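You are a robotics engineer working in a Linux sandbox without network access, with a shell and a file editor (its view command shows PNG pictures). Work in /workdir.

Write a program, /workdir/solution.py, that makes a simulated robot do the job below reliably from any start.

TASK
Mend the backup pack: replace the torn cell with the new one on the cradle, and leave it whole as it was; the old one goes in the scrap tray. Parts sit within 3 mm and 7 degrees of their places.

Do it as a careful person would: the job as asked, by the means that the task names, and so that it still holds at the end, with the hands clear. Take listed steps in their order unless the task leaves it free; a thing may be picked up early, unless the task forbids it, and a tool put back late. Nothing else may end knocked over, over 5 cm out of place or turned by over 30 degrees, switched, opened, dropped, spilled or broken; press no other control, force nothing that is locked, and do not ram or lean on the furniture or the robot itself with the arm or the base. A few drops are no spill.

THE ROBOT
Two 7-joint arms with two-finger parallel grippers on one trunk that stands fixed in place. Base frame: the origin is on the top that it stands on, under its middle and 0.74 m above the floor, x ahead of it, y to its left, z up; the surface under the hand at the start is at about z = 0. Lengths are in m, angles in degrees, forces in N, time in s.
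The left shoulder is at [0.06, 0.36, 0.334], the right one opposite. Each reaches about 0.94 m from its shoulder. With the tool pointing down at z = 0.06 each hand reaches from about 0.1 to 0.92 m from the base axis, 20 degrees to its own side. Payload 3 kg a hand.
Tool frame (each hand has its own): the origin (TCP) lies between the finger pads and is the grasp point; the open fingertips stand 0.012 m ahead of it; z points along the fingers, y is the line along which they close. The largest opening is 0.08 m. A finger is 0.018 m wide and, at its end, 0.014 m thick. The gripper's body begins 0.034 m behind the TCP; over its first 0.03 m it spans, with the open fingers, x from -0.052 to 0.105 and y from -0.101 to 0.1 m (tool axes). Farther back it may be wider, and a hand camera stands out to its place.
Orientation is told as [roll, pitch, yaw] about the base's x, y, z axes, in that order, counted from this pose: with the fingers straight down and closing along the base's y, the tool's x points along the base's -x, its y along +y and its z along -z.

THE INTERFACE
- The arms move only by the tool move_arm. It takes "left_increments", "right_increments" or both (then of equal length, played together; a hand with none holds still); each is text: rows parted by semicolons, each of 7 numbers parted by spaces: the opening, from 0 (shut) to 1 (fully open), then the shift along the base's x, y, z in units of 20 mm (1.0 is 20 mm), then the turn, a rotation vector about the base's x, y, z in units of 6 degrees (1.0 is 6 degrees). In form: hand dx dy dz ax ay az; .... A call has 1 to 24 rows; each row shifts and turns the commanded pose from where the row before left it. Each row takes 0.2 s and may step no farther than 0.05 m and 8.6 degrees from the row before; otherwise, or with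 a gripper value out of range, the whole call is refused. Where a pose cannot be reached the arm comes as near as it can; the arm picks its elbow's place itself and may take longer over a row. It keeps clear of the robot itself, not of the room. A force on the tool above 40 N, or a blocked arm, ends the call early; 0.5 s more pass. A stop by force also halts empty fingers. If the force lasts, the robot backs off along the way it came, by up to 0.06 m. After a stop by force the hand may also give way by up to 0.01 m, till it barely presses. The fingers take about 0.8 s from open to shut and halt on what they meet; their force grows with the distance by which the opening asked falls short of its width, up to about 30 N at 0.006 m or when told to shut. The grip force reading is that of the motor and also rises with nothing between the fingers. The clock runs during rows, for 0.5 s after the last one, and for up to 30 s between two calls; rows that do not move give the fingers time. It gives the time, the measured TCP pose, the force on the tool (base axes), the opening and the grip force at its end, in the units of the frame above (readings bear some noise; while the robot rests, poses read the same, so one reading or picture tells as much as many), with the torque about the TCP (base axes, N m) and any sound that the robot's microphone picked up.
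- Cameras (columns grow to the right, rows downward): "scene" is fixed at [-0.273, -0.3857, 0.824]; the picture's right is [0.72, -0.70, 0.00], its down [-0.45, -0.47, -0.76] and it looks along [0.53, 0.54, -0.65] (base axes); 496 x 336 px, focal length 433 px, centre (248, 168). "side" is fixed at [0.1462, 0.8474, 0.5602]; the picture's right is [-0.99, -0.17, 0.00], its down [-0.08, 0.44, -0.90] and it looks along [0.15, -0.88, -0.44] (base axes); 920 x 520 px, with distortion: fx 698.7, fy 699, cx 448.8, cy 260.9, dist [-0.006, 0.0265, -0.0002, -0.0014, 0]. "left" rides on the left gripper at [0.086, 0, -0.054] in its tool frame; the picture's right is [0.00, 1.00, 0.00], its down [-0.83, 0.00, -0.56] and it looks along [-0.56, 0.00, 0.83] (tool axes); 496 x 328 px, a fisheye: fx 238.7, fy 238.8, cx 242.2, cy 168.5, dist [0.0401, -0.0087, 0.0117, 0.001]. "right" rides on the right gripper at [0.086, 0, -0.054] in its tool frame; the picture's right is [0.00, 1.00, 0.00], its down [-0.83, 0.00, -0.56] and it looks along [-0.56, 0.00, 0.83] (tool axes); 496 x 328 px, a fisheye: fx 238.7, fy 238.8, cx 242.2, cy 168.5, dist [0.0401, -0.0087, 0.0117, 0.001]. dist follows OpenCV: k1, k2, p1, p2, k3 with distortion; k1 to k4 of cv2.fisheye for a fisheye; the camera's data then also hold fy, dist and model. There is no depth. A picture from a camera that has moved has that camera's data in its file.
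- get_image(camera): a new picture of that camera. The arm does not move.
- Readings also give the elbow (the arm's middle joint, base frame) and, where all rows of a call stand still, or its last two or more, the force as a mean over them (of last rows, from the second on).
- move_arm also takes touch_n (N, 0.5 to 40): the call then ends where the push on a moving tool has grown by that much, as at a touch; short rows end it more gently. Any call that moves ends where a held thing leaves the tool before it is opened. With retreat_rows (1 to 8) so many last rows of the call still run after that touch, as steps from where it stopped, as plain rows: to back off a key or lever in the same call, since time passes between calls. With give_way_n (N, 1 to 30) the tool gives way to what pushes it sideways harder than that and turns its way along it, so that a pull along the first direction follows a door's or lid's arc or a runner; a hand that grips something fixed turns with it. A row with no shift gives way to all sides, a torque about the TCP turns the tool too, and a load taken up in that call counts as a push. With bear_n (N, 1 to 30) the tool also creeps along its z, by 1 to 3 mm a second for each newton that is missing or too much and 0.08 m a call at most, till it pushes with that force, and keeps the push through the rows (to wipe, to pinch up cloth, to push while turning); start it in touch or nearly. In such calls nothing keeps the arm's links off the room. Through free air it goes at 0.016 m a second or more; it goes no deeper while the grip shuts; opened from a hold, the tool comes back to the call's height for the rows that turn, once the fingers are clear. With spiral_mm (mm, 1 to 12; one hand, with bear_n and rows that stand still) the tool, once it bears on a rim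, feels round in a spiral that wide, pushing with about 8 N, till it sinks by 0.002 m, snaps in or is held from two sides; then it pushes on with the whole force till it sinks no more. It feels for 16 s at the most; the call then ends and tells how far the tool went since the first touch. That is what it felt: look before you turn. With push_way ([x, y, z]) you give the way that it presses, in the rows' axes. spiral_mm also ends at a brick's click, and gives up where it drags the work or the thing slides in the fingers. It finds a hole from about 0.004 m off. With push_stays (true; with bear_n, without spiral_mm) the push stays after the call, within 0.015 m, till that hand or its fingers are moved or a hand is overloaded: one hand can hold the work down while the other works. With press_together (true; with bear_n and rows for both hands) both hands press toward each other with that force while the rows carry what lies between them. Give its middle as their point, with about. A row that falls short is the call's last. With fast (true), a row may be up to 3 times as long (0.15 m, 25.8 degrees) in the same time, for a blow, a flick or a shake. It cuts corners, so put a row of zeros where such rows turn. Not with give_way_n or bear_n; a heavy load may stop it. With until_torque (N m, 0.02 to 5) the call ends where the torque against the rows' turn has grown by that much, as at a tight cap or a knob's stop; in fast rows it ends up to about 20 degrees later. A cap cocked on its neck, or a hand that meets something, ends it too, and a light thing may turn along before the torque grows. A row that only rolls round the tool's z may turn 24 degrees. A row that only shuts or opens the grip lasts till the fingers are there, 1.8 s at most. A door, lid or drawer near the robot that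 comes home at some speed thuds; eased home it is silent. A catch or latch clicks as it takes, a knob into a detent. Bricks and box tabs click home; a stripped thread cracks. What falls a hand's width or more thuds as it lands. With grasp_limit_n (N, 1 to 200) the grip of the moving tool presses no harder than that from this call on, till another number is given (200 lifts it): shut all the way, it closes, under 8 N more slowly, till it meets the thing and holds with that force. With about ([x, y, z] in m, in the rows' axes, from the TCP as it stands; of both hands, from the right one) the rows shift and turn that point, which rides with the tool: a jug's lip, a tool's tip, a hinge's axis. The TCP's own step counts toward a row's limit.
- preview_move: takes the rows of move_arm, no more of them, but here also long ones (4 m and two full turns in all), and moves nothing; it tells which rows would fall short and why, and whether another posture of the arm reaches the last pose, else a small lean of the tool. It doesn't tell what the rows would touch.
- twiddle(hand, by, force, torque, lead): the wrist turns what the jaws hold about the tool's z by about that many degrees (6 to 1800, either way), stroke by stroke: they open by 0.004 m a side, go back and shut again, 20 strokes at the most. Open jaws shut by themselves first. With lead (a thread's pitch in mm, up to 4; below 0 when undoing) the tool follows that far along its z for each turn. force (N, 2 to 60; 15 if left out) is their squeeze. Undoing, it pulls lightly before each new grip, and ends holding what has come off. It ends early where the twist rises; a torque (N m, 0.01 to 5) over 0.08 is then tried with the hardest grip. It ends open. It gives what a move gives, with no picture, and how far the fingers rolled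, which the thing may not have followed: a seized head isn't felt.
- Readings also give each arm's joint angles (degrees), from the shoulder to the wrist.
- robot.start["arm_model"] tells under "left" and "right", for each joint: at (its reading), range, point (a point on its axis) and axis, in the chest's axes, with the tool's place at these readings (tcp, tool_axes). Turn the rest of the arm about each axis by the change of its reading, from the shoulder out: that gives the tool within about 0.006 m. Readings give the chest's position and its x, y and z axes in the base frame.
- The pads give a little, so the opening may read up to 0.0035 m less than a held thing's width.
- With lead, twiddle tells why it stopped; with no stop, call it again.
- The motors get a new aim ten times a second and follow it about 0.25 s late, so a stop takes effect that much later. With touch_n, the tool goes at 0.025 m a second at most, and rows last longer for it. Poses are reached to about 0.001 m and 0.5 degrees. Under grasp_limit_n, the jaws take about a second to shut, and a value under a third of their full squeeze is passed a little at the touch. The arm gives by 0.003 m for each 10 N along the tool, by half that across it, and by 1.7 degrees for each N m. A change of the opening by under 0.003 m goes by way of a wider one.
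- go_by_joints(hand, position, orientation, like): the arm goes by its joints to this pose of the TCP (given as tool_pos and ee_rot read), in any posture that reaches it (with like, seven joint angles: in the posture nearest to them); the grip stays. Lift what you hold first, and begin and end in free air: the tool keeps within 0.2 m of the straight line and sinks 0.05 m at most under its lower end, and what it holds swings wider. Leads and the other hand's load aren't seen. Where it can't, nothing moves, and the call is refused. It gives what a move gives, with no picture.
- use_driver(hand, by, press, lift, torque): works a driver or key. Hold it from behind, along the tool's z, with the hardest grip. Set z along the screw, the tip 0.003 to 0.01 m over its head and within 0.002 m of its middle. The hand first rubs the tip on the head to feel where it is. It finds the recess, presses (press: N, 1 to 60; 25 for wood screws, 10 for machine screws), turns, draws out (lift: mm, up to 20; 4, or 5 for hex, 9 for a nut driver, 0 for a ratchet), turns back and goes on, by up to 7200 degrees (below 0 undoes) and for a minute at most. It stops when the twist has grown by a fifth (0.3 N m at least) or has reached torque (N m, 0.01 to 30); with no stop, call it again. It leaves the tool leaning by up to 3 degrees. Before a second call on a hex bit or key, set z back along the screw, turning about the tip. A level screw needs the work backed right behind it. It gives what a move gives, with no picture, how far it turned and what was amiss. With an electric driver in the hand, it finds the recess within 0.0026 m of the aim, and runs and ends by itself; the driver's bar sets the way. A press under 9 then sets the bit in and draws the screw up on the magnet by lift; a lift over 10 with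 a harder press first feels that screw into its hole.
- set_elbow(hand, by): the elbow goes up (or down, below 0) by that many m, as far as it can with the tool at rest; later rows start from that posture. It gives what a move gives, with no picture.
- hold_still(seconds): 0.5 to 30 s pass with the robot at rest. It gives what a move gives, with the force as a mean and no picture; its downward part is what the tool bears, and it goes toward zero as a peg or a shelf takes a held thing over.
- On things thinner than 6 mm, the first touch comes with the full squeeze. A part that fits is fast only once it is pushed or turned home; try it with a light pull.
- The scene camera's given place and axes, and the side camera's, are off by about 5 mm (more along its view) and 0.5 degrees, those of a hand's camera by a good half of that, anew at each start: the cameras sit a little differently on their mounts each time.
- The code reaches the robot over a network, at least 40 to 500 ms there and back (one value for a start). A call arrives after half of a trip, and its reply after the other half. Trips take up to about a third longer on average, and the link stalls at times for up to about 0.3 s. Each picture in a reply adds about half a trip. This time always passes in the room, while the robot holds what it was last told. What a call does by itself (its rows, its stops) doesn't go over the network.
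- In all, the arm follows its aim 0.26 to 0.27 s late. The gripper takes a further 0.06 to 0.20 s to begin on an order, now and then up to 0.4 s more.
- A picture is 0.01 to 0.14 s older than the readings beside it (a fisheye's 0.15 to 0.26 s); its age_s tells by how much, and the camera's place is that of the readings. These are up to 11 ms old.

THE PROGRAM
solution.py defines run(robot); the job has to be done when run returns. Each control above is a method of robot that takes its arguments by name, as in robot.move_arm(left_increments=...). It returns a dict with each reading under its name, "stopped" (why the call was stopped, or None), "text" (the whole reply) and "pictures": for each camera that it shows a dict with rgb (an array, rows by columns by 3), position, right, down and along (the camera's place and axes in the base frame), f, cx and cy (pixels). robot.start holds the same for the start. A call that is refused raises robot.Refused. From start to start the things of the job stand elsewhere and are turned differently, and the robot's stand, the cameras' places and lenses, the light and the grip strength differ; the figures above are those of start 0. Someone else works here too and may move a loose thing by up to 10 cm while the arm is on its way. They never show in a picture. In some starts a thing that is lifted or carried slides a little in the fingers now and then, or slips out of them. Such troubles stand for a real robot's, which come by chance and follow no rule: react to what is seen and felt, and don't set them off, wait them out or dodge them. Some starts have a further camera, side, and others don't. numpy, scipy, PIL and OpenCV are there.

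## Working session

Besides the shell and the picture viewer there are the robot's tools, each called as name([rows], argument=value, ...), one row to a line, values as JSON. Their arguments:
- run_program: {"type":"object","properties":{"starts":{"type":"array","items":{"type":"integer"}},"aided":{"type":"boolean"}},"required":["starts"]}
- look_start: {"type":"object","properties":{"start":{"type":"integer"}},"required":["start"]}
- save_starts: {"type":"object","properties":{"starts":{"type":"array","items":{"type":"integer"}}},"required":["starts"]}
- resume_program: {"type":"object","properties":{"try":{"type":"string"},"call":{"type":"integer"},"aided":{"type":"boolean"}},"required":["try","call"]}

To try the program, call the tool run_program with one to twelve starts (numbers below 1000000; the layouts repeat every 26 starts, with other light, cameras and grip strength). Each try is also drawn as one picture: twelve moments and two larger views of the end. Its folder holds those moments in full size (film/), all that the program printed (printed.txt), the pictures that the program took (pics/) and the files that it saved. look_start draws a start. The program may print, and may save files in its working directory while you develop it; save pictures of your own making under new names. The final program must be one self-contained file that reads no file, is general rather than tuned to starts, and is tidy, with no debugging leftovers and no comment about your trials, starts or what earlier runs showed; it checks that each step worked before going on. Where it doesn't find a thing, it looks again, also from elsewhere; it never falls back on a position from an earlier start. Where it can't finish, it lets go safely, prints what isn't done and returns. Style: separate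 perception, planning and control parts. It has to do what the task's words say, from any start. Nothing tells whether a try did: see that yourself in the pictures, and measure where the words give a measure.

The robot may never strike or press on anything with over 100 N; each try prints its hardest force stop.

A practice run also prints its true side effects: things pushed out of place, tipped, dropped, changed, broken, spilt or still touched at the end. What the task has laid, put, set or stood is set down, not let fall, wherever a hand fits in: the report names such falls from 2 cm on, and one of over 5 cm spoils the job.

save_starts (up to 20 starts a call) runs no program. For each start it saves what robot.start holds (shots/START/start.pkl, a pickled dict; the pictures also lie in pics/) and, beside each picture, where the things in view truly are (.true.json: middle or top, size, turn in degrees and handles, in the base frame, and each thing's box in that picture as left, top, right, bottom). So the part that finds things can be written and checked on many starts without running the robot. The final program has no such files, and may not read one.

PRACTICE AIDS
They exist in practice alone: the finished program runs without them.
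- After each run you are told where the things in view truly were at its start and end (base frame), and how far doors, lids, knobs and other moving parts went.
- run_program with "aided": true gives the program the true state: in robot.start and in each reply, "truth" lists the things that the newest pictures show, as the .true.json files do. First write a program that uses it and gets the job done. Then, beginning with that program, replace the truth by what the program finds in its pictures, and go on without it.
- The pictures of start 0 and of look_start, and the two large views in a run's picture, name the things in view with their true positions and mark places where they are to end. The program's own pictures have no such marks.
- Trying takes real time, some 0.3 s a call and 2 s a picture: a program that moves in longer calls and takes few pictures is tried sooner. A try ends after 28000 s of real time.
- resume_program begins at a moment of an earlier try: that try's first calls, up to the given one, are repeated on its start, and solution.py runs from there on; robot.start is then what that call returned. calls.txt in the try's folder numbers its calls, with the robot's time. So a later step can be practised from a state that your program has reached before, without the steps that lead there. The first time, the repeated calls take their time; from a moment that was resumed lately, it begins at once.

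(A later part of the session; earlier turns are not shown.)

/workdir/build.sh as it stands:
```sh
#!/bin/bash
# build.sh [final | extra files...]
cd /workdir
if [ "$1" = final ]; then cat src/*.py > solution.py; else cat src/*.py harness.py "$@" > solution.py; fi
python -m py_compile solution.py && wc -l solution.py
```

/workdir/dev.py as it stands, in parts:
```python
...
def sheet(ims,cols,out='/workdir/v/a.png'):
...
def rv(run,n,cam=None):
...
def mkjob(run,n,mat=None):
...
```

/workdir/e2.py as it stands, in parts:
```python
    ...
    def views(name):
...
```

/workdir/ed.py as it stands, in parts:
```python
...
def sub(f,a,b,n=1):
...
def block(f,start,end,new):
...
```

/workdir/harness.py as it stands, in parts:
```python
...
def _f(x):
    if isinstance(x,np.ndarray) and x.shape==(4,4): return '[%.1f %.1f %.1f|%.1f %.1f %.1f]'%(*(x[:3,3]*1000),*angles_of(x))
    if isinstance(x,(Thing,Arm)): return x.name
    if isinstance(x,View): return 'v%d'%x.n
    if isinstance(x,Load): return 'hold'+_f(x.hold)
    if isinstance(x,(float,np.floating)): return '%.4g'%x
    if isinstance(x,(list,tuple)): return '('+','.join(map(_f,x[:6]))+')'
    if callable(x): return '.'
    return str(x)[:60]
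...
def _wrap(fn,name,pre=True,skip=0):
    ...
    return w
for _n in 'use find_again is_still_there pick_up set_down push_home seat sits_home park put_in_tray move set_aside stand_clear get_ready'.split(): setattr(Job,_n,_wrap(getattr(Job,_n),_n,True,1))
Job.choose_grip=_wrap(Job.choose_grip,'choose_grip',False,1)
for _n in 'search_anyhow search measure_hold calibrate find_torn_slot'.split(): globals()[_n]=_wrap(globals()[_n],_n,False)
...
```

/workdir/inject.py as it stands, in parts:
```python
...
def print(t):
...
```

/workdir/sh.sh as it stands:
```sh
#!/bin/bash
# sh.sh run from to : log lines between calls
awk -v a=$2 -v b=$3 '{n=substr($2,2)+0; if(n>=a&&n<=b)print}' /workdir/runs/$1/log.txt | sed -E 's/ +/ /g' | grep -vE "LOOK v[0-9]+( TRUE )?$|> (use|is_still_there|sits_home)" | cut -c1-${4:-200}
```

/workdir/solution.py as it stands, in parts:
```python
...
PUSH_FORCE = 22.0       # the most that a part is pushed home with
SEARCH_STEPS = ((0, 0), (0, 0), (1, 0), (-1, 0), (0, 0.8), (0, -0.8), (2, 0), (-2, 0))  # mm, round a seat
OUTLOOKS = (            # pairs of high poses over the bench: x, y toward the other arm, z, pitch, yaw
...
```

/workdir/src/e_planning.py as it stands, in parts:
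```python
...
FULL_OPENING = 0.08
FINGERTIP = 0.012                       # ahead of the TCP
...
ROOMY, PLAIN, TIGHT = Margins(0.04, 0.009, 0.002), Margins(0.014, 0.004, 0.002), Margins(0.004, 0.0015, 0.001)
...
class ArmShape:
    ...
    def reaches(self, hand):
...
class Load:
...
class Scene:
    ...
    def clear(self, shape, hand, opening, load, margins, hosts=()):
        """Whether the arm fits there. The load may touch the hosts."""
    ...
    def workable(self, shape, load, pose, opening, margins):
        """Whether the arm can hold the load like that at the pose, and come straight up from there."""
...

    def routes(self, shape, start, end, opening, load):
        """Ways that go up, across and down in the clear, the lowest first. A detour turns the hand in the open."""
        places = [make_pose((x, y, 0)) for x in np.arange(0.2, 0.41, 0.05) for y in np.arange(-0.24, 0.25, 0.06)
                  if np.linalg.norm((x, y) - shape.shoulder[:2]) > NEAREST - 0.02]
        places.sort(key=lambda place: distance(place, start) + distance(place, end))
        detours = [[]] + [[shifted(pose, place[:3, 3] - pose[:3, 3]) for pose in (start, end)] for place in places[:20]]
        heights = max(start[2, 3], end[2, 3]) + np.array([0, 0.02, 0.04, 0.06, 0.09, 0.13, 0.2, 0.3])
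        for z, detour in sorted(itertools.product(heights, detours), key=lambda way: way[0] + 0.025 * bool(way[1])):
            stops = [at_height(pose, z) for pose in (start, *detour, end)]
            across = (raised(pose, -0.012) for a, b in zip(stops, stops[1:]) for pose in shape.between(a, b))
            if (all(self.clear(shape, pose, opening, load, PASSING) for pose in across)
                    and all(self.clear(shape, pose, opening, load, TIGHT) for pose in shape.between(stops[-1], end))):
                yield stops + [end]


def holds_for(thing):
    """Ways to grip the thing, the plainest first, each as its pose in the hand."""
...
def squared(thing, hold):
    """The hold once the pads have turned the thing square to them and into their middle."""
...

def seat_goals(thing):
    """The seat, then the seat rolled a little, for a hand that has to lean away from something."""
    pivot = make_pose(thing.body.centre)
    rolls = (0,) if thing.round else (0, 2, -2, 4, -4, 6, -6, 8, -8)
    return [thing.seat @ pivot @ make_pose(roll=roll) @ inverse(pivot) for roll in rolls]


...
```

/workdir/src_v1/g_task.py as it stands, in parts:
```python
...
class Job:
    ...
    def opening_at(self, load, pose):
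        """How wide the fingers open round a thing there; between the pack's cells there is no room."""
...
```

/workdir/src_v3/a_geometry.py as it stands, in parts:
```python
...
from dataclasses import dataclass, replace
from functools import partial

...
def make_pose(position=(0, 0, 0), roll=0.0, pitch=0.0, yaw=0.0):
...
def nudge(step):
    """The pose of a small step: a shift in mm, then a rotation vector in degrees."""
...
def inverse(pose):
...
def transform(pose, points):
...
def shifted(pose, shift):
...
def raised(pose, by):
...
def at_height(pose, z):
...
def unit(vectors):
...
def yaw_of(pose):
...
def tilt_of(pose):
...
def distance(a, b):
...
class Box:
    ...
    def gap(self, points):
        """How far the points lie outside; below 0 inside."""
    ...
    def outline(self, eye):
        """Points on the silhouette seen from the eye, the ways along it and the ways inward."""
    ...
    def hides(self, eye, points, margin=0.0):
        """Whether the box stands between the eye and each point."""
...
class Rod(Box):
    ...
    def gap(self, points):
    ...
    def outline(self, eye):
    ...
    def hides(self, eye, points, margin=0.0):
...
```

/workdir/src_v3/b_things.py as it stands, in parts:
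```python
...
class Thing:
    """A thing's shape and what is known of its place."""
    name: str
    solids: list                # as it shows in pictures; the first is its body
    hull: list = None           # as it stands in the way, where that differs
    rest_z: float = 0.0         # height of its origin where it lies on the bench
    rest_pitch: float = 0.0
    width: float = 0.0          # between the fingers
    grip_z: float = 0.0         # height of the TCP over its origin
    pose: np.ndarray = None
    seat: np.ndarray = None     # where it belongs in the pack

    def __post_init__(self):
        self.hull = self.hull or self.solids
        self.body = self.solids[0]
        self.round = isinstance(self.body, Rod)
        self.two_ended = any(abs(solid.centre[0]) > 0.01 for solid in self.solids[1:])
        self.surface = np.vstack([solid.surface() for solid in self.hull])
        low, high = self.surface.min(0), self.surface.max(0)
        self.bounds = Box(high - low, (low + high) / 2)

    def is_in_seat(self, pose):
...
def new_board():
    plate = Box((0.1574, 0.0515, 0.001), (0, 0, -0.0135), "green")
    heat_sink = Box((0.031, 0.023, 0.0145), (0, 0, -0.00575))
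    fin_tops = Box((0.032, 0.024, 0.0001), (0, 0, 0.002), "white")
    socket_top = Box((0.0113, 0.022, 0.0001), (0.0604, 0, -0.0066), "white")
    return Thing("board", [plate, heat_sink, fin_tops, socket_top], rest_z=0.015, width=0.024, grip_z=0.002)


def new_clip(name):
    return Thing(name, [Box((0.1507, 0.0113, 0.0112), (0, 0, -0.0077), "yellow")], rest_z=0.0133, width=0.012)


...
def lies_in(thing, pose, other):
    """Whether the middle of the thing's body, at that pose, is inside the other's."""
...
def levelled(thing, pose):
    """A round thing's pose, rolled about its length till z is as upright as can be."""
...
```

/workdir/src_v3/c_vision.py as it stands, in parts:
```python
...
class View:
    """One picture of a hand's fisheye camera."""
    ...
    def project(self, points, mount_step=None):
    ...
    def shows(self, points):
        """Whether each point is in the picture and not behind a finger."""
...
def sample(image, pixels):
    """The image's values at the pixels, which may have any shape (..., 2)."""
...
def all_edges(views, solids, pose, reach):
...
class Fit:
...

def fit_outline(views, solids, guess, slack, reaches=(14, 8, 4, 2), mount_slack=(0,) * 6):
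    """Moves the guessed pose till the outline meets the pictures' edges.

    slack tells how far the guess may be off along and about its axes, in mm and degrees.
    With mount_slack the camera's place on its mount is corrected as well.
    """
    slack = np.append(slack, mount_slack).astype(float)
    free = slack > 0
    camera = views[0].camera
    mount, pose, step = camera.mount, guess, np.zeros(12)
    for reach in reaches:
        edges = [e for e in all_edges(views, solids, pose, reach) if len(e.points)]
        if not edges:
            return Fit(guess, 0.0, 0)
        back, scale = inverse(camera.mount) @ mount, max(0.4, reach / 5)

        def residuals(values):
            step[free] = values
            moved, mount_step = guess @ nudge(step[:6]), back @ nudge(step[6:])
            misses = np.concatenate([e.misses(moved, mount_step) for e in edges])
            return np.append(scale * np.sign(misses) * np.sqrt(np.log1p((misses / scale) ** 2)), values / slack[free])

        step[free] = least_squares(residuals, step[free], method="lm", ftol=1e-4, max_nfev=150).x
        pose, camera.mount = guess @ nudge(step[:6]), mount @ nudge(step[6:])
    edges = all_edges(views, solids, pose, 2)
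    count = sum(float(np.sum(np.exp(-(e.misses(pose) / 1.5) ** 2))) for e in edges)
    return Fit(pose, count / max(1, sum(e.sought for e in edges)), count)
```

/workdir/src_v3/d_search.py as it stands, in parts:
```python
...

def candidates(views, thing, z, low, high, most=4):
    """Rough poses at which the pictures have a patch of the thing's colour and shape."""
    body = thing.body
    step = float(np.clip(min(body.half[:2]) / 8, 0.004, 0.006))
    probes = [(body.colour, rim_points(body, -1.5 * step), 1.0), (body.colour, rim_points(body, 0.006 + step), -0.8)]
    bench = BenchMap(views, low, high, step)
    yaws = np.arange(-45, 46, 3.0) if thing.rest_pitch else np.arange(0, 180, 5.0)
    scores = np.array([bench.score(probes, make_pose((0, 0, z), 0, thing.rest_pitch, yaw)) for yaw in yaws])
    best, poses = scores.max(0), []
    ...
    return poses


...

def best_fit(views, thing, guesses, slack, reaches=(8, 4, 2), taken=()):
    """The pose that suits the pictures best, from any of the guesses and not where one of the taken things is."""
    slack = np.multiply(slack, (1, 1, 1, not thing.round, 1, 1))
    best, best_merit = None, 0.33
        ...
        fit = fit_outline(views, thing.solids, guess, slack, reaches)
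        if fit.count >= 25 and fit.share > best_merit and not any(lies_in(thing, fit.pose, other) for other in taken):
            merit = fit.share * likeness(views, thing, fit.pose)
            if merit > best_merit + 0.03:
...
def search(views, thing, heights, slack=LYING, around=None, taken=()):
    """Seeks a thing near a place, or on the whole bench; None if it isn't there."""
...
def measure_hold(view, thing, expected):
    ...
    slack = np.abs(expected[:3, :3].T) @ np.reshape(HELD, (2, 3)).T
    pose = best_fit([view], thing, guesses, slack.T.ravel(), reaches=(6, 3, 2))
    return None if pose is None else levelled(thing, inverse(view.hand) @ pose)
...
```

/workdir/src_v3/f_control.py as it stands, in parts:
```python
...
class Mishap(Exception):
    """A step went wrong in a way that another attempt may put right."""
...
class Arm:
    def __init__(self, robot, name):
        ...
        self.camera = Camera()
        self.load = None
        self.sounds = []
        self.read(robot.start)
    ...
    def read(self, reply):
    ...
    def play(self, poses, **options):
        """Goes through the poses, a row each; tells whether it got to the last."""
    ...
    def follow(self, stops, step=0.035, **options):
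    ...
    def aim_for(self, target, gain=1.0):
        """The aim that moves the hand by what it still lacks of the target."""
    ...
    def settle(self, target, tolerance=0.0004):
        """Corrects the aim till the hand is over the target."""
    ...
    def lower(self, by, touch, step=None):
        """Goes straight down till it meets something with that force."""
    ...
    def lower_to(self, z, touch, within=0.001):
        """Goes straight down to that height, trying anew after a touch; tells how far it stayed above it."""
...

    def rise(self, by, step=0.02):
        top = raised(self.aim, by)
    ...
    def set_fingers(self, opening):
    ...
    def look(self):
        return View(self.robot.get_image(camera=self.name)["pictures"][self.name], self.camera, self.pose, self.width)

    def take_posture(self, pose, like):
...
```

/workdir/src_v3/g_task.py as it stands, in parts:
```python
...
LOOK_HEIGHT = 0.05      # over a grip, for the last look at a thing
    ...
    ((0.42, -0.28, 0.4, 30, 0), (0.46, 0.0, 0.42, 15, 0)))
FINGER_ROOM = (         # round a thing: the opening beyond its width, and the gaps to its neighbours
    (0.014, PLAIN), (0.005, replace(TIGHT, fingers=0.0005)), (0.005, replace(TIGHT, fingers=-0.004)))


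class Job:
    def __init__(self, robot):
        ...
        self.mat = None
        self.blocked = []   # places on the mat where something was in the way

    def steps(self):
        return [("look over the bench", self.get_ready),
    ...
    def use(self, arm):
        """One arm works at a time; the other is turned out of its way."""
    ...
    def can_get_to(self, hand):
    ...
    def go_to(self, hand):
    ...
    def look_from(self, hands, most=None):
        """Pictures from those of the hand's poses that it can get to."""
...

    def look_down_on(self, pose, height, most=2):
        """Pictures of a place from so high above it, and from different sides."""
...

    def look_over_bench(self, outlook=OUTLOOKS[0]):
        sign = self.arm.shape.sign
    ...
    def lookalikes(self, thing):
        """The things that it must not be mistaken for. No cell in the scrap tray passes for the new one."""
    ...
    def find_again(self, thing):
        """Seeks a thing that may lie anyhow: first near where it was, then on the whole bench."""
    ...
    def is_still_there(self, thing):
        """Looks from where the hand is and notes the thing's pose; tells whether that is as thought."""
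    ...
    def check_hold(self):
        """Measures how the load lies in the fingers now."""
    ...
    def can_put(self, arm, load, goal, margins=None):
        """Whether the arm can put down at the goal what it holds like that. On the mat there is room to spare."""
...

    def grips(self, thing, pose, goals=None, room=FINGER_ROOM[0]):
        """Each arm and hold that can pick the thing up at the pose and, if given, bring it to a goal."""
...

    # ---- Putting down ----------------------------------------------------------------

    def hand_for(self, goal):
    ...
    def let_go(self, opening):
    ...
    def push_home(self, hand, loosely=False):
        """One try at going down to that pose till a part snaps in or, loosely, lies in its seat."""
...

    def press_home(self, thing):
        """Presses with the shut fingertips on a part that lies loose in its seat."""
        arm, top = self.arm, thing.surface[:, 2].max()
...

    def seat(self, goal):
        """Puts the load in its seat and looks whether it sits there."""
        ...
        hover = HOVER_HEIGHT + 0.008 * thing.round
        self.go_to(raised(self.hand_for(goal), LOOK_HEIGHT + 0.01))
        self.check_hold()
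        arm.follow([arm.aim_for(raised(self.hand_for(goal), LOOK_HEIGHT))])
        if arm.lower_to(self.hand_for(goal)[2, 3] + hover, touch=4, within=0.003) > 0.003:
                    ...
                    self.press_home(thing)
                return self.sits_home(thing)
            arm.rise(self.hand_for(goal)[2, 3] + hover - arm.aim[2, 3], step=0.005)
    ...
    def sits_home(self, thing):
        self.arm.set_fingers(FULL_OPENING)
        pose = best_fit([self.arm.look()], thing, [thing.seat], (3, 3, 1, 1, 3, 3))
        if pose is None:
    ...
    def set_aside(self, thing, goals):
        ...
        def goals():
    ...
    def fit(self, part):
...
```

```bash
cd /workdir && python - <<'EOF'
from ed import *
block('c','def fit_outline(',None,'''def fit_outline(views, solids, guess, slack, reaches=(14, 8, 4, 2), mount_slack=(0,) * 6):
    """Moves the guessed pose till the outline meets the pictures' edges.

    slack tells how far the guess may be off along and about its axes, in mm and degrees, and by how
    many pixels the thing's colour may bleed over its outline. With mount_slack the camera's place
    on its mount is corrected as well.
    """
    slack = np.append(slack, mount_slack).astype(float)
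    free = slack > 0
    camera = views[0].camera
    mount, pose, step = camera.mount, guess, np.zeros(13)
    for reach in reaches:
        edges = [e for e in all_edges(views, solids, pose, reach) if len(e.points)]
        if not edges:
            return Fit(guess, 0.0, 0)
        back, scale = inverse(camera.mount) @ mount, max(0.4, reach / 5)

        def residuals(values):
            step[free] = values
            moved, mount_step = guess @ nudge(step[:6]), back @ nudge(step[7:])
            misses = np.concatenate([e.misses(moved, mount_step) for e in edges]) + step[6]
            return np.append(scale * np.sign(misses) * np.sqrt(np.log1p((misses / scale) ** 2)), values / slack[free])

        step[free] = least_squares(residuals, step[free], method="lm", ftol=1e-4, max_nfev=150).x
        pose, camera.mount = guess @ nudge(step[:6]), mount @ nudge(step[7:])
    edges = all_edges(views, solids, pose, 2)
    count = sum(float(np.sum(np.exp(-((e.misses(pose) + step[6]) / 1.5) ** 2))) for e in edges)
    return Fit(pose, count / max(1, sum(e.sought for e in edges)), count)
''')
block('d','LYING = ','def best_fit','''LYING = (8, 8, 0, 0, 0, 5, 0)       # slack of a thing that lies level at a known height
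ANYHOW = (8, 8, 8, 10, 10, 5, 0.5)
HELD = (4, 0.5, 2, 0.5, 5, 0.7)     # the pads let it slide and turn only in their plane


''')
sub('d','(1, 1, 1, not thing.round, 1, 1))','(1, 1, 1, not thing.round, 1, 1, 1))')
sub('d','guesses, slack.T.ravel(), reaches','guesses, np.append(slack.T, HOLD_BLEED), reaches')
sub('d','def best_fit','HOLD_BLEED = 0\n\n\ndef best_fit')
EOF
sed -i 's/(3, 3, 1, 1, 3, 3))/(3, 3, 1, 1, 3, 3, 0.5))/' src/g_task.py
cat > t18.py <<'EOF'
# replay search_anyhow against truth
from dev import *
import dev,re,multiprocessing as mp
NAMES={'lid':'pack lid','board':'board','near clip':'cell clip','far clip':'cell clip','new cell':'cell','torn cell':'torn cell'}
OFF={'lid':-.03,'board':-.0065,'near clip':-.0077,'far clip':-.0077}
def err(v,t,p):
    if p is None: return None
    c=transform(p,(0,0,OFF.get(t.name,0))); ts=[x for x in v.d['truth'] or [] if (NAMES[t.name]==x['name'] or t.name=='board' and 'board' in x['name'])]
    if not ts: return None
    x=min(ts,key=lambda x:np.linalg.norm(c-x['centre'])); tl=abs(x['tilt']-90) if t.round else abs((x['tilt']+45)%90-45)
    return (*np.round((c-x['centre'])*1000,1),round(tilt_of(p)-tl,1),x['centre'][2],tl)
def cases(pre):
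    for d in sorted(sum([glob.glob('/workdir/runs/%s*'%p) for p in pre],[])):
        for l in open(d+'/log.txt'):
            m=re.search(r'search_anyhow\(\(v(\d+),v(\d+)\), ([a-z ]+), \[',l)
            if m and m[3] in NAMES: yield os.path.basename(d),int(m[1]),int(m[2]),m[3]
def one(c):
    run,a,b,name=c; j,v=mkjob(run,b); vs=[rv(run,a,v.camera),v]; t=[t for t in j.scene.things if t.name==name][0]; out=[]
    for bl in (0,.5):
        p=search(vs,t,t.rest_z+np.array([0,.008,.026,.042]),(8,8,8,10,10,5,bl),t.pose,j.lookalikes(t)); out.append(err(v,t,None if p is None else levelled(t,p)))
    return c,out
if __name__=='__main__':
    cs=list(cases(['015','016'])); seen=set(); keep=[]
    for c in cs:
        k=(c[0],c[3],tuple(np.round(rv(c[0],c[2]).hand[:2,3],2)))
        if k not in seen: seen.add(k); keep.append(c)
    R=mp.Pool(2).map(one,keep); pickle.dump(R,open('/tmp/R.pkl','wb'))
    for kind in ('lid','board','clip','cell'):
        for k in range(2):
            E=np.array([o[k] for c,o in R if kind in c[3] and o[k]]); print(kind,k,len(E),'of',sum(kind in c[3] for c,o in R),'mean dz %.1f'%np.median(E[:,2]),'p80',np.percentile(abs(E[:,:4]),80,0).round(1),'max',abs(E[:,:4]).max(0))
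EOF
time OMP_NUM_THREADS=1 python t18.py
```

```text
lid 0 7 of 7 mean dz -0.2 p80 [0.4 0.5 0.4 0.5] max [0.7 0.5 0.5 0.7]
lid 1 7 of 7 mean dz -0.4 p80 [0.4 0.4 0.7 0.6] max [0.7 0.5 1.  0.7]
board 0 25 of 29 mean dz -0.9 p80 [0.4 0.2 1.3 1.4] max [1.  0.9 4.4 2.1]
board 1 25 of 29 mean dz -1.9 p80 [0.5 0.2 2.4 1.7] max [1.  0.8 9.  3.3]
clip 0 18 of 18 mean dz 0.3 p80 [1.  1.  6.8 6.2] max [ 4.7  1.3  8.1 18.7]
clip 1 18 of 18 mean dz 0.3 p80 [0.7 1.3 6.2 6.8] max [ 5.5  6.6 26.9 21. ]
cell 0 35 of 35 mean dz -0.8 p80 [0.5 0.5 1.3 1. ] max [1.4 1.  1.7 3.3]
cell 1 35 of 35 mean dz -0.5 p80 [0.5 0.5 1.  1.2] max [1.  0.9 2.  3.2]
real	2m50.398s
user	5m21.483s
sys	0m0.608s
```

```bash
cd /workdir && python - <<'EOF'
from ed import *
# things
sub('b','''    pose: np.ndarray = None
    seat''','''    holes: tuple = ()           # through it, on its top
    pose: np.ndarray = None
    seat''')
sub('b','''        self.two_ended =''','''        self.slim = self.body.half[1] < 0.01
        self.two_ended =''')
sub('b','''        self.bounds = Box(high - low, (low + high) / 2)
''','''        self.bounds, self.top = Box(high - low, (low + high) / 2), high[2]
''')
sub('b','''    return Thing("board", [plate, heat_sink, fin_tops, socket_top], rest_z=0.015, width=0.024, grip_z=0.002)
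''','''    socket = Box((0.012, 0.022, 0.007), (0.0604, 0, -0.01))
    return Thing("board", [plate, heat_sink, fin_tops, socket_top], [plate, heat_sink, fin_tops, socket],
                 rest_z=0.015, width=0.024, grip_z=0.002)
''')
sub('b','''    return Thing(name, [Box((0.1507, 0.0113, 0.0112), (0, 0, -0.0077), "yellow")], rest_z=0.0133, width=0.012)
''','''    bar = Box((0.1507, 0.0113, 0.0112), (0, 0, -0.0077), "yellow")
    return Thing(name, [bar], rest_z=0.0133, width=0.012, holes=((-0.07, 0, -0.002), (0.07, 0, -0.002)))
''')
# perception
sub('d','(1, 1, 1, not thing.round, 1, 1, 1))','(1, 1, 1, not thing.slim, 1, 1, 1))')
sub('d','''        if fit.count >= 25 and fit.share > best_merit and not any(lies_in(thing, fit.pose, other) for other in taken):
''','''        if fit.count >= 25 and fit.share > best_merit and not is_mistaken(views, thing, fit.pose, taken):
''')
sub('d','''def candidates(''','''def is_mistaken(views, thing, pose, others):
    """Whether, in one of the pictures, the pose puts the thing just where one of the others shows."""
    for view, other in itertools.product(views, others):
        face = transform(pose, thing.body.face(transform(inverse(pose), view.eye)))
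        eye, beyond = (transform(inverse(other.pose), points) for points in (view.eye, 2 * face - view.eye))
        if other.bounds.hides(eye, beyond).mean() > 0.76:
            return True
    return False


def lies_on_side(view, thing):
    """Whether the top of a thing with holes is plain where they should be."""
    places = [np.add(hole, (x, 0, 0)) for hole in thing.holes for x in np.linspace(-0.003, 0.003, 7)]
    points = transform(thing.pose, places)
    points = points[view.shows(points)]
    brightness = sample(view.hsv, view.project(points))[:, 2] if len(points) else [0]
    return min(brightness) > 0.8 * max(brightness)


def candidates(''')
EOF
cat > t19.py <<'EOF'
# hole test on held clips
from dev import *
import re
ims=[]
for d in sorted(glob.glob('runs/01[3569]*')):
    run=os.path.basename(d); out=[]; seat=False
    for l in open(d+'/log.txt'):
        if '> seat' in l: seat=True
        m=re.search(r'fit \(v(\d+)\) (near|far) clip n=50 \[([^]]*)\]',l)
        if m and seat:
            seat=False; a=list(map(float,m[3].replace('|',' ').split())); c=new_clip('c'); c.pose=make_pose(np.array(a[:3])/1000,*a[3:]); v=rv(run,int(m[1]))
            hole=min(transform(c.pose,c.holes),key=lambda p:np.linalg.norm(p-v.eye)); way=unit(c.pose[:3,3]-hole)
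            pts=hole+np.linspace(-.002,.008,11)[:,None]*way; b=sample(v.hsv,v.project(pts))[:,2]
            out.append('%.2f'%(b.min()/b.max())+'?'*int(not v.shows(pts).all()))
            if len(ims)<72: ims.append(cv2.getRectSubPix(v.raw[:,:,::-1].astype(np.uint8),(70,70),tuple(map(float,v.project(hole)))))
        elif 'sits_home' in l or '> move' in l: seat=False
    print(run[2:],' '.join(out),end=' | ')
sheet(ims,18)
EOF
python t19.py
```

```text
3_start0  | 3_start11 0.35 0.34 | 3_start14 0.39 0.29 | 3_start17  | 3_start21 0.30 0.27 | 3_start22 0.31 0.33 | 3_start23 0.44 0.45 | 3_start24  | 3_start25 0.46 0.43 | 3_start5 0.45 0.39 | 3_start6 0.31 0.32 | 3_start8  | 5_start0 0.44 0.41 | 5_start14 0.38 0.39 | 5_start17 0.29 0.30 | 5_start24 0.33 0.35 | 5_start53 0.35 0.33 | 5_start54 0.37 0.44 | 5_start55 0.32 0.20 | 5_start56 0.45 0.39 | 5_start59 0.17 0.42 | 5_start72 0.36 0.33 | 5_start77 0.41 0.42 | 5_start8 0.33 0.15 | 6_start104  | 6_start106  | 6_start111  | 6_start113 0.45 0.39 | 6_start121  | 6_start127 0.47 0.99 0.99 0.99 0.97 0.99 0.97 0.97 0.98 0.99 0.98 0.97 0.98 | 6_start34 0.36 0.33 | 6_start8  | 9_start127 0.16 | 
```

View /workdir/v/a.png

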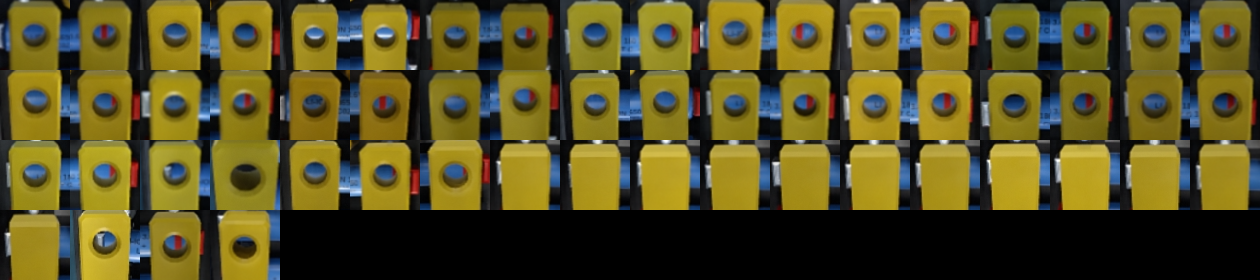

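```bash
cd /workdir && python - <<'EOF'
from ed import *
sub('b','''    holes: tuple = ()           # through it, on its top
''','''    hole_x: float = 0.0         # from its middle to the holes that run down through its ends
''')
sub('b','holes=((-0.07, 0, -0.002), (0.07, 0, -0.002)))','hole_x=0.07)')
block('d','def lies_on_side','def candidates','''def lies_on_side(view, thing):
    """Whether the thing's top is plain where the nearer of its holes should be."""
    if not thing.hole_x:
        return False
    end = np.sign(transform(inverse(thing.pose), view.eye)[0])
    points = transform(thing.pose, [(end * (thing.hole_x + x), 0, thing.top) for x in np.linspace(-0.008, 0.002, 11)])
    brightness = sample(view.hsv, view.project(points))[:, 2]
    return view.shows(points).all() and brightness.min() > 0.75 * brightness.max()


''')
# planning
sub('e','''    def routes(self''','''    def can_slide(self, shape, thing, hand, shift):
        """Whether shut fingertips on the thing's top can draw it along by that shift."""
        load, others = Load(thing, inverse(hand) @ thing.pose), self.others(thing)
        steps = np.linspace(0 * shift, shift, 2 + int(np.linalg.norm(shift) / 0.005))
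        swept = transform(thing.pose, thing.surface) + steps[:, None]
        for other in others:
            gaps = other.gap(swept).min(1)
            if gaps.min() < min(gaps[0], 0) - 0.002:
                return False
        return shape.reaches(hand) and all(self.clear(shape, shifted(hand, step), 0, load, TIGHT, others) for step in steps)

    def routes(self''')
sub('e','''def seat_goals(''','''def fingertips_on(thing, pose, yaw, across=0.0):
    """The pose of an upright hand whose fingertips touch the top of the thing at that pose."""
    return make_pose(transform(pose, (0, across, thing.top)) + (0, 0, FINGERTIP), yaw=yaw_of(pose) + yaw)


def drags_for(thing):
    """Strokes that draw a thing aside, the shortest first, each as the hand's pose and its shift."""
    for length, way, across, yaw in itertools.product((0.025, 0.045, 0.07, 0.11), range(0, 360, 45),
                                                      (0, 0.006, -0.006), (90, -90, 0, 180)):
        shift = transform(make_pose(yaw=yaw_of(thing.pose) + way), (length, 0, 0))
        yield fingertips_on(thing, thing.pose, yaw, across), shift


def tumbles_for(thing):
    """Strokes that tip a square bar onto its next face: they bear on it just inside its leading edge."""
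    for side, yaw in itertools.product((1, -1), (90, -90)):
        yield fingertips_on(thing, thing.pose, yaw, side * 0.011), side * 0.013 * thing.pose[:3, 1]


def seat_goals(''')
# task
block('g','    def look_down_on','    def look_over_bench','''    def look_down_on(self, pose, height):
        """Pictures of a place from so high above it, and from different sides."""
        eye = self.arm.camera.mount[:3, 3]
        turns = [make_pose(pitch=pitch, yaw=self.arm.shape.sign * yaw)
                 for pitch in (28, 12) for yaw in (0, 45, 90, 135, 180, -45)]
        views = []
        for side in VIEWPOINTS:
            place = np.append(pose[:2, 3] + side, height)
            views += self.look_from([shifted(turn, place + (0, 0, up) - transform(turn, eye))
                                     for up in (0, 0.06) for turn in turns], most=1)
        return views

''')
sub('g','''FINGER_ROOM = (         # round a thing: the opening beyond its width, and the gaps to its neighbours
    (0.014, PLAIN), (0.005, replace(TIGHT, fingers=0.0005)), (0.005, replace(TIGHT, fingers=-0.004)))
''','''VIEWPOINTS = ((0.015, 0.045), (-0.06, 0), (0.015, -0.045))  # of the camera, round a place that it looks down on
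WIDE, NARROW, WEDGING = (  # ways down round a thing: the opening beyond its width, and the gaps to its neighbours
    (0.014, PLAIN), (0.005, replace(TIGHT, fingers=0.0005)), (0.005, replace(TIGHT, fingers=-0.004)))
''')
sub('g','''        self.blocked = []   # places on the mat where something was in the way
''','''        self.blocked = []       # places on the mat where something was in the way
        self.failed_grips = []  # poses of the hand in which it didn't get hold
''')
block('g','    def grips(','    # ---- Putting down','''    def arms(self):
        return sorted((self.right, self.left), key=lambda arm: arm is not self.arm)

    def grips(self, thing, pose, goals=None, room=WIDE):
        """Each arm and hold that can pick the thing up at the pose and, if given, bring it to a goal."""
        for arm, hold in itertools.product(self.arms(), holds_for(thing)):
            load, hand = Load(thing, hold), pose @ inverse(hold)
            if any(distance(hand, failed) < 0.005 and abs(hand[:3, 1] @ failed[:3, 1]) > 0.9
                   for failed in self.failed_grips):
                continue
            if self.scene.workable(arm.shape, load, pose, load.opening_at(pose, room[0]), room[1]):
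                held = Load(thing, squared(thing, hold))
                if goals is None or any(self.can_put(arm, held, goal) for goal in goals):
                    yield arm, load

    def choose_grip(self, thing, goals, rooms):
        """Calls up the arm that gets at the thing best; gives the hold and the opening to come down with, or None."""
        for room, wanted in itertools.product(rooms, (goals, None)):
            for arm, load in self.grips(thing, thing.pose, wanted, room):
                self.use(arm)
                arm.opening = FULL_OPENING
                if self.can_get_to(thing.pose @ inverse(load.hold)):
                    return load, load.opening_at(thing.pose, room[0])
        return None

    def approach(self, thing, goals):
        """Brings the hand over the thing and makes sure that it lies there; gives the grip."""
        for _ in range(5):
            grip = self.choose_grip(thing, goals(), (WIDE, NARROW))
            if grip is None and self.draw_out(thing):
                continue
            grip = grip or self.choose_grip(thing, goals(), [WEDGING])
            if grip is None:
                self.failed_grips.clear()
                raise Mishap(f"no hand gets at the {thing.name}")
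            self.go_to(raised(thing.pose @ inverse(grip[0].hold), LOOK_HEIGHT))
            if self.is_still_there(thing):
                return grip
        raise Mishap(f"the {thing.name} can't be pinned down")

    def pick_up(self, thing, goals):
        load, opening = self.approach(thing, goals)
        arm, hand, width = self.arm, thing.pose @ inverse(load.hold), load.width()
        self.failed_grips.append(hand)
        arm.set_fingers(opening)
        arm.follow([arm.aim_for(raised(hand, 0.022))], step=0.015)
        arm.settle(raised(hand, 0.022), tolerance=0.0004 if opening - width < 0.008 else 0.0008)
        if arm.lower_to(hand[2, 3], touch=10) > 0.003:
            raise Mishap(f"the fingers met something on their way to the {thing.name}")
        arm.set_fingers(0)
        if not width - 0.004 < arm.width < width + 0.003:
            self.let_go(opening + 0.003)
            raise Mishap(f"the fingers didn't close on the {thing.name}")
        self.failed_grips.clear()
        arm.load = Load(thing, squared(thing, inverse(arm.pose) @ thing.pose))
        arm.rise(0.016, step=0.004)
        arm.rise(0.03, step=0.015)
        self.check_hold()

    # ---- Working with the shut fingertips ---------------------------------------------

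    def point_at(self, hand):
        self.arm.set_fingers(0)
        self.go_to(raised(hand, LOOK_HEIGHT))
        self.arm.lower_to(hand[2, 3] + 0.012, touch=6, within=0.004)

    def stroke(self, thing, strokes):
        """Draws the fingertips along on the thing's top, by the first of the strokes that there is room for."""
        for arm, (hand, shift) in itertools.product(self.arms(), strokes):
            if self.scene.can_slide(arm.shape, thing, hand, shift):
                self.use(arm)
                if self.can_get_to(hand):
                    self.point_at(hand)
                    arm.settle(at_height(hand, arm.pose[2, 3]), tolerance=0.0006)
                    arm.bear_down(STROKE_FORCE, lowest=hand[2, 3] - 0.005)
                    arm.follow([shifted(arm.aim, shift)], step=0.003)
                    arm.rise(LOOK_HEIGHT, step=0.01)
                    return True
        return False

    def draw_out(self, thing):
        """Slides a thing that is hemmed in to where the fingers have room; tells whether it could."""
        frees = cache(lambda *shift: next(self.grips(thing, shifted(thing.pose, shift)), None) is not None)
        if not thing.slim or thing.is_in_seat(thing.pose):
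            return False
        if not self.stroke(thing, [(hand, shift) for hand, shift in drags_for(thing) if frees(*0.8 * shift)]):
            return False
        self.find_again(thing)
        return True

    def press_home(self, thing):
        """Presses on a part that lies loose in its seat."""
        arm = self.arm
        for hand in (fingertips_on(thing, thing.seat, yaw) for yaw in (90, -90, 60, -60, 120, -120)):
            if (arm.shape.reaches(hand) and self.scene.clear(arm.shape, raised(hand, 0.003), 0, None, TIGHT)
                    and self.can_get_to(hand)):
                self.point_at(hand)
                self.push_home(hand)
                arm.rise(LOOK_HEIGHT, step=0.01)
                return

''')
s=open('src/g_task.py').read(); i=s.index('    def press_home(self, thing):\n        """Presses with'); k=s.index('    def seat(self'); open('src/g_task.py','w').write(s[:i]+s[k:])
sub('g','''        self.go_to(raised(self.hand_for(goal), LOOK_HEIGHT + 0.01))
        self.check_hold()
''','''        if lies_on_side(arm.view, thing):
            self.set_aside(thing, [goal])
            self.stroke(thing, tumbles_for(thing))
            return False
        self.go_to(raised(self.hand_for(goal), LOOK_HEIGHT + 0.01))
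        self.check_hold()
''')
sub('f','''        return View(self.robot.get_image(camera=self.name)["pictures"][self.name], self.camera, self.pose, self.width)
''','''        self.view = View(self.robot.get_image(camera=self.name)["pictures"][self.name], self.camera, self.pose, self.width)
        return self.view
''')
sub('f','''        self.load = None
        self.sounds''','''        self.load = self.view = None
        self.sounds''')
sub('f','''    def rise(''','''    def bear_down(self, force, lowest):
        """Goes down in short steps till it bears on something with that force."""
        free_force = self.force[2]
        self.lower(self.pose[2, 3] - lowest, touch=force, step=0.002)
        for _ in range(8):
            if self.force[2] - free_force < force and self.pose[2, 3] > lowest:
                self.play([raised(self.aim, -0.001)] * 3)

    def rise(''')
sub('a','from functools import partial','from functools import cache, partial')
sub('harness.py',"'use find_again is_still_there","'use stroke press_home find_again is_still_there")
sub('harness.py',"Job.choose_grip=_wrap(Job.choose_grip,'choose_grip',False,1)","Job.choose_grip=_wrap(Job.choose_grip,'choose_grip',False,4); Job.draw_out=_wrap(Job.draw_out,'draw_out',False,1)")
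sub('harness.py',"    if callable(x): return '.'","    if callable(x) or isinstance(x,np.ndarray): return '.'")
EOF
./build.sh resume.py; python mkresume.py 016_start127 51 9 9 && ./build.sh resume.py
```

```text
1787 solution.py
call 323 left ['fit the near clip']
1787 solution.py
```

resume_program(try="018_start127", call=385, aided=true)

```text
start 127: the program ran to its end; ended at 564 s after 25 calls; force stops 0; side effects: none; picture: runs/020_start127/film.png
truly, at the start (base frame, m): cell middle [0.211, 0.077, 0.017], turned -104.0 degrees; pack lid middle [0.348, -0.03, 0.049], turned -90.0 degrees; scrap top [0.303, -0.25, 0.004], turned -90.0 degrees; pack leaflet middle [0.552, -0.127, 0.133], turned -89.0 degrees; scrap tray middle [0.303, -0.25, 0.013], turned -90.0 degrees; thumb nut middle [0.483, -0.49, 0.007], turned -90.0 degrees; module cell middle [0.303, -0.488, 0.037], turned 51.0 degrees
truly, at the end (base frame, m): 
pproach
    if grip is None and self.draw_out(thing):
                        ~~~~~~~~~~~~~^^^^^^^
  File "solution.py", line 1716, in w
    try: r=fn(*a,**k)
           ~~^^^^^^^^
  File "solution.py", line 1472, in draw_out
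    if not self.stroke(thing, [(hand, shift) for hand, shift in drags_for(thing) if frees(*0.8 * shift)]):
           ~~~~~~~~~~~^^^^^^^^^^^^^^^^^^^^^^^^^^^^^^^^^^^^^^^^^^^^^^^^^^^^^^^^^^^^^^^^^^^^^^^^^^^^^^^^^^^
  File "solution.py", line 1716, in w
    try: r=fn(*a,**k)
           ~~^^^^^^^^
  File "solution.py", line 1461, in stroke
    arm.bear_down(STROKE_FORCE, lowest=hand[2, 3] - 0.005)
                  ^^^^^^^^^^^^
NameError: name 'STROKE_FORCE' is not defined
```

```bash
cd /workdir && python - <<'EOF'
from ed import *
sub('g','''SEARCH_STEPS =''','''STROKE_FORCE = 3.5      # with which the fingertips bear on a thing that they draw along
SEARCH_STEPS =''')
EOF
./build.sh resume.py; python -m pyflakes solution.py 2>&1 | head
```

```text
1788 solution.py
python3.13: No module named pyflakes
```

resume_program(try="018_start127", call=385, aided=true)

```text
start 127: the program ran to its end; ended at 2021 s after 1435 calls; force stops 1, the hardest at 40 N; side effects: none; picture: runs/021_start127/film.png
truly, at the start (base frame, m): cell middle [0.211, 0.077, 0.017], turned -104.0 degrees; pack lid middle [0.348, -0.03, 0.049], turned -90.0 degrees; scrap top [0.303, -0.25, 0.004], turned -90.0 degrees; pack leaflet middle [0.552, -0.127, 0.133], turned -89.0 degrees; scrap tray middle [0.303, -0.25, 0.013], turned -90.0 degrees; thumb nut middle [0.483, -0.49, 0.007], turned -90.0 degrees; module cell middle [0.303, -0.488, 0.037], turned 51.0 degrees
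truly, at the end (base frame, m): cell middle [0.348, 0.018, 0.017], turned -90.0 degrees; cell middle [0.349, -0.014, 0.017], turned -90.0 degrees; cell middle [0.347, -0.047, 0.017], turned -90.0 degrees; cell middle [0.347, -0.078, 0.017], turned -90.0 degrees; cell clip middle [0.326, -0.03, 0.032], turned -90.0 degrees; cell clip middle [0.37, -0.03, 0.032], turned -90.0 degrees; pack lid middle [0.432, 0.199, 0.035], turned -90.0 degrees; torn cell middle [0.305, -0.249, 0.013], turned -90.0 degrees; scrap top [0.303, -0.25, 0.004], turned -90.0 degrees; pack leaflet middle [0.552, -0.127, 0.133], turned -89.0 degrees; cradle middle [0.21, 0.077, 0.008], turned -104.0 degrees; scrap tray middle [0.303, -0.25, 0.013], turned -90.0 degrees
Trying again: the near clip doesn't go home.
Trying again: the near clip doesn't go home.
Trying again: the near clip doesn't go home.
Trying again: the near clip doesn't go home.
Trying again: the near clip doesn't go home.
Trying again: the near clip doesn't go home.
Trying again: the near clip doesn't go home.
Trying again: the near clip doesn't go home.
Trying again: the near clip doesn't go home.
Trying again: the near clip doesn't go home.
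Trying again: the near clip doesn't go home.
gave up fit the near clip the near clip doesn't go home
```

```bash
cd /workdir && ./sh.sh 021_start127 1 78 175 | grep -vE "fit \(|> find_again" | cut -d' ' -f2- | tail -62; grep -c snap runs/021_start127/log.txt; tail -22 runs/021_start127/log.txt | sed -E 's/ +/ /g' | cut -c1-170
```

```text
558.6 #22 . l n1 p[273.6, -63.1, 136.1] r[0.0, -0.3, -179.7] F[0.5, 0.2, 0.8] w0.4 s-1 
559.9 #23 . l n3 p[274.1, -63.4, 72.3] r[0.1, 0.1, -179.7] F[0.1, 0.2, -0.2] w0.4 s-2 
562.8 #24 . l n11 T p[274.0, -63.0, 37.0] r[0.1, 0.1, -179.8] F[0.2, -0.8, -0.1] w0.4 s-3 
565.2 #25 . l n11 T p[273.7, -63.6, 23.2] r[0.0, 0.1, -179.8] F[0.2, -0.1, 0.3] w0.4 s-2 ** stopped in row 9 (left hand): TOUCH
566.5 #26 . l n3 p[273.7, -63.6, 23.2] r[0.0, 0.1, -179.8] F[0.0, 1.6, 3.1] w0.4 s-2 
567.8 #27 . l n3 p[273.8, -63.6, 23.2] r[0.0, 0.1, -179.8] F[-1.2, 2.2, 6.0] w0.4 s-2 
570.4 #28 . l n10 p[256.7, -45.6, 23.1] r[0.1, 0.1, -179.8] F[-0.4, 0.9, 4.4] w0.4 s-2 
572.3 #29 . l n6 p[255.3, -44.7, 70.8] r[0.1, 0.1, -179.7] F[-0.6, -0.2, -0.2] w0.4 s-2 
572.3 #29 = stroke -> True
577.9 #31 . l n24 p[327.8, -22.6, 134.6] r[0.2, 23.9, -27.3] F[0.1, -0.3, -0.3] w79.9 s11 
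579.6 #32 . l n5 p[340.4, -17.6, 134.8] r[0.1, 27.8, 0.2] F[0.1, -0.5, -0.3] w79.9 s20 
579.6 #33 LOOK v4 TRUE cell [0.349, -0.014, 0.017] y-90.0 t90
581.6 #35 . l n5 p[265.0, -62.4, 134.8] r[0.2, 27.8, 0.1] F[-0.1, 0.3, 0.9] w79.9 s22 
583.7 #38 . l n5 p[340.1, -107.2, 134.8] r[-0.1, 28.1, -0.2] F[0.3, -0.2, -0.3] w79.9 s21 
583.7 #39 = search((v4,v5,v6), near clip, ., (8,8,8,10,10,5), [273.9 -63.4 13.3|0.0 0.0 90.2], (far clip)) -> [256.3 -46.1 17.3|-0.0 -0.2 90.2]
583.7 #39 = search_anyhow((v4,v5,v6), near clip, [273.9 -63.4 13.3|0.0 0.0 90.2], (far clip)) -> [256.3 -46.1 17.3|-0.0 -0.2 90.2]
583.7 #39 = draw_out(near clip) -> True cpu 3.8
583.7 #40 = choose_grip() -> (hold[0.0 0.0 0.0|0.0 0.0 -180.0],0.026)
589.2 #42 . l n17 p[256.7, -44.2, 135.0] r[-0.1, 0.3, -89.9] F[-0.6, -0.2, 0.0] w79.9 s-0 
590.5 #43 . l n3 p[257.8, -45.4, 67.3] r[-0.1, 0.4, -89.9] F[-0.4, -0.2, 0.7] w79.9 s1 
590.5 #44 LOOK v7 TRUE cell clip [0.256, -0.046, 0.006] y-90.0 t180
590.5 #44 = is_still_there -> True
592.4 #45 . l n3 p[256.8, -45.1, 67.4] r[-0.1, 0.3, -89.9] F[0.5, 0.1, -0.6] w25.5 s2 
593.6 #46 . l n3 p[255.8, -45.0, 38.6] r[-0.1, 0.3, -89.9] F[-0.4, -1.1, 0.0] w25.5 s2 
594.5 #47 . l n1 p[256.2, -45.6, 39.5] r[0.4, 0.2, -89.8] F[-0.1, 0.1, 0.0] w25.5 s1 
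596.6 #48 . l n7 T p[257.1, -46.6, 17.6] r[0.4, 0.2, -89.8] F[0.7, -0.5, 0.3] w25.5 s2 
598.2 #49 . l n3 p[257.0, -46.6, 17.7] r[0.4, 0.2, -89.8] F[1.1, 0.0, 0.7] w10.9 s2 
600.1 #50 . l n6 p[257.1, -46.0, 33.6] r[0.4, 0.2, -89.8] F[0.8, 0.6, -0.4] w10.9 s1 
601.4 #51 . l n3 p[256.8, -45.6, 64.0] r[0.4, 0.2, -89.8] F[-0.2, -0.3, 0.3] w10.9 s1 
601.4 #52 LOOK v8 TRUE cell clip [0.257, -0.045, 0.052] y-90.0 t179
601.4 #52 = measure_hold(v8, near clip, [-0.8 0.0 -0.4|0.0 -0.0 180.0]) -> [-1.4 -0.2 -2.2|-0.0 -0.9 -179.8]
601.4 #53 > seat([325.8 -30.0 40.0|0.0 0.0 90.1])
604.5 #55 . l n6 p[326.7, -31.1, 101.6] r[0.1, -0.8, -90.1] F[0.3, 0.1, 0.5] w10.9 s2 
604.5 #56 LOOK v9 TRUE cell clip [0.327, -0.03, 0.09] y-90.0 t179
604.5 #56 = measure_hold(v9, near clip, [-1.4 -0.2 -2.2|-0.0 -0.9 -179.8]) -> [-1.3 -0.2 -2.2|-0.0 -1.0 -179.8]
606.5 #57 . l n2 p[325.7, -30.7, 92.9] r[0.1, -0.8, -90.0] F[-0.1, -1.0, -0.5] w10.9 s3 
609.3 #58 . l n11 T p[325.0, -30.0, 53.9] r[0.1, -0.8, -90.0] F[0.9, -0.9, -0.2] w10.9 s4 
609.3 #59 LOOK v10 TRUE cell clip [0.325, -0.029, 0.042] y-90.0 t179
609.3 #59 = measure_hold(v10, near clip, [-1.3 -0.2 -2.2|-0.0 -1.0 -179.8]) -> [-0.7 -0.1 -2.0|-0.0 -1.2 -179.7]
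609.3 #59 > push_home([326.0 -30.7 42.0|0.0 -1.2 -90.2], False)
611.1 #60 . l n1 p[325.8, -31.2, 53.8] r[-0.1, -1.3, -90.1] F[0.0, -0.1, -0.5] w10.9 s5 
612.0 #61 . l n1 p[326.0, -30.0, 53.8] r[-0.1, -1.3, -90.5] F[-0.4, 0.4, -0.3] w10.9 s5 
612.8 #62 . l n1 p[327.1, -30.4, 54.6] r[-0.1, -1.3, -90.1] F[0.2, -1.1, 0.4] w10.9 s5 
613.7 #63 . l n1 p[325.7, -31.3, 53.5] r[-0.1, -1.3, -90.1] F[-0.2, -0.8, -1.1] w10.9 s5 
614.5 #64 . l n1 p[325.8, -31.2, 53.5] r[-0.1, -1.3, -90.1] F[-1.4, 0.3, -0.2] w10.9 s5 
615.4 #65 . l n1 p[326.0, -30.2, 54.3] r[0.1, -0.8, -90.6] F[0.7, -0.4, -0.3] w10.9 s4 
617.5 #66 . l n7 T p[326.2, -31.2, 44.0] r[0.3, -0.8, -90.3] F[-1.4, 1.2, 5.6] w10.9 s4 
618.3 #67 . l n1 p[326.3, -31.2, 44.0] r[0.3, -0.9, -90.3] F[-2.1, 0.2, 5.2] w10.9 s4 
619.2 #68 . l n1 p[326.3, -31.2, 44.0] r[0.3, -0.9, -90.3] F[-2.5, 2.4, 8.2] w10.9 s4 
620.0 #69 . l n1 p[326.3, -31.2, 44.0] r[0.3, -0.9, -90.3] F[-3.5, 3.7, 14.7] w10.9 s4 
620.9 #70 . l n1 p[326.3, -31.2, 44.0] r[0.3, -0.9, -90.3] F[-4.2, 4.9, 16.7] w10.9 s4 
621.8 #71 . l n1 p[326.3, -31.2, 44.0] r[0.3, -1.0, -90.3] F[-4.1, 4.9, 18.3] w10.9 s5 
622.6 #72 . l n1 p[326.3, -31.2, 44.0] r[0.3, -1.0, -90.3] F[-5.6, 6.7, 21.2] w10.9 s5 
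623.5 #73 . l n1 p[326.3, -31.2, 44.0] r[0.3, -1.1, -90.2] F[-5.8, 8.4, 25.9] w10.9 s5 
623.5 #73 = push_home -> False
625.2 #74 . l n5 p[326.0, -31.8, 53.6] r[0.3, -1.2, -90.4] F[-0.5, 0.1, -0.2] w10.9 s4 
625.2 #75 LOOK v11 TRUE cell clip [0.326, -0.031, 0.042] y-90.0 t180
625.2 #75 = measure_hold(v11, near clip, [-0.7 -0.1 -2.0|-0.0 -1.2 -179.7]) -> [-1.3 -0.2 -2.0|-0.0 -2.3 -179.5]
625.2 #75 > push_home([326.0 -31.3 42.0|0.0 -2.3 -90.4], False)
627.0 #76 . l n1 p[326.0, -31.6, 53.3] r[0.1, -1.9, -90.4] F[0.5, -0.1, -0.1] w10.9 s5 
629.0 #77 . l n7 T p[326.0, -30.8, 44.6] r[0.1, -1.6, -90.3] F[-0.4, 0.0, 2.3] w10.9 s5 
629.9 #78 . l n1 p[326.2, -30.9, 44.1] r[0.1, -1.5, -90.3] F[-0.4, 0.2, 4.2] w10.9 s5 
0
1988.0 #1419 . l n1 p[325.6, -34.2, 46.8] r[0.2, 1.7, -90.5] F[0.4, -1.0, -0.2] w11.5 s-11 
1989.4 #1420 . l n7 T p[325.3, -34.1, 45.8] r[0.2, 1.3, -90.4] F[-0.3, 0.3, 1.1] w11.5 s-10 ** stopped in row 4 (left hand): TOUCH
1990.3 #1421 . l n1 p[325.5, -33.8, 45.8] r[0.0, 1.3, -90.3] F[-0.2, -1.2, 3.2] w11.5 s-10 
1991.2 #1422 . l n1 p[325.5, -33.9, 45.7] r[0.0, 1.2, -90.3] F[1.2, 0.8, 4.7] w11.5 s-10 
1992.0 #1423 . l n1 p[325.8, -34.2, 45.7] r[0.0, 1.2, -90.4] F[-1.7, 1.4, 7.4] w11.5 s-10 
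1992.9 #1424 . l n1 p[325.8, -34.4, 45.8] r[0.0, 1.2, -90.4] F[-2.0, 2.9, 10.0] w11.5 s-10 
1993.8 #1425 . l n1 p[325.9, -34.5, 45.7] r[0.1, 1.2, -90.4] F[-0.4, 0.0, 12.4] w11.5 s-10 
1994.6 #1426 . l n1 p[326.0, -34.5, 45.7] r[0.1, 1.3, -90.4] F[-1.2, 4.6, 17.8] w11.5 s-10 
1995.5 #1427 . l n1 p[326.1, -34.7, 45.7] r[0.1, 1.3, -90.4] F[-2.4, 2.8, 20.2] w11.5 s-10 
1996.3 #1428 . l n1 p[326.2, -34.8, 45.7] r[0.1, 1.3, -90.4] F[-3.3, 3.9, 22.1] w11.5 s-10 
1996.3 #1428 = push_home -> False
1997.8 #1429 . l n4 p[326.0, -33.3, 45.8] r[-0.1, 1.7, -90.3] F[0.4, 0.7, 0.5] w11.5 s-10 
1997.8 #1429 !! Mishap in seat: the near clip doesn't go home
2000.1 #1430 . l n8 p[325.2, -32.7, 130.9] r[-0.1, 1.7, -90.3] F[-0.4, 0.7, 0.0] w11.5 s-5 
2000.1 #1430 !! GiveUp in move: the near clip doesn't go home
2000.1 #1430 > stand_clear()
2013.5 #1431 . l n24 T p[326.5, -33.8, 46.1] r[0.0, 1.6, -90.4] F[0.7, -0.1, 1.4] w11.5 s-11 ** stopped in row 23 (left hand): TOUCH
2014.9 #1432 . l n3 p[325.7, -33.4, 46.1] r[0.0, 1.5, -90.3] F[-1.1, -0.6, 0.5] w19.4 s-10 
2016.6 #1433 . l n5 p[325.6, -33.1, 62.1] r[0.0, 1.5, -90.3] F[0.2, -0.3, -0.1] w19.4 s-10 
2017.8 #1434 . l n3 p[325.4, -33.2, 95.1] r[-0.1, 1.5, -90.3] F[0.3, -0.9, -0.1] w19.4 s-7 
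2021.1 #1435 . l n13 p[324.1, -32.9, 328.9] r[0.0, 1.5, -90.3] F[0.6, 0.2, 0.7] w19.4 s3 
2021.1 #1435 END cpu 93
```

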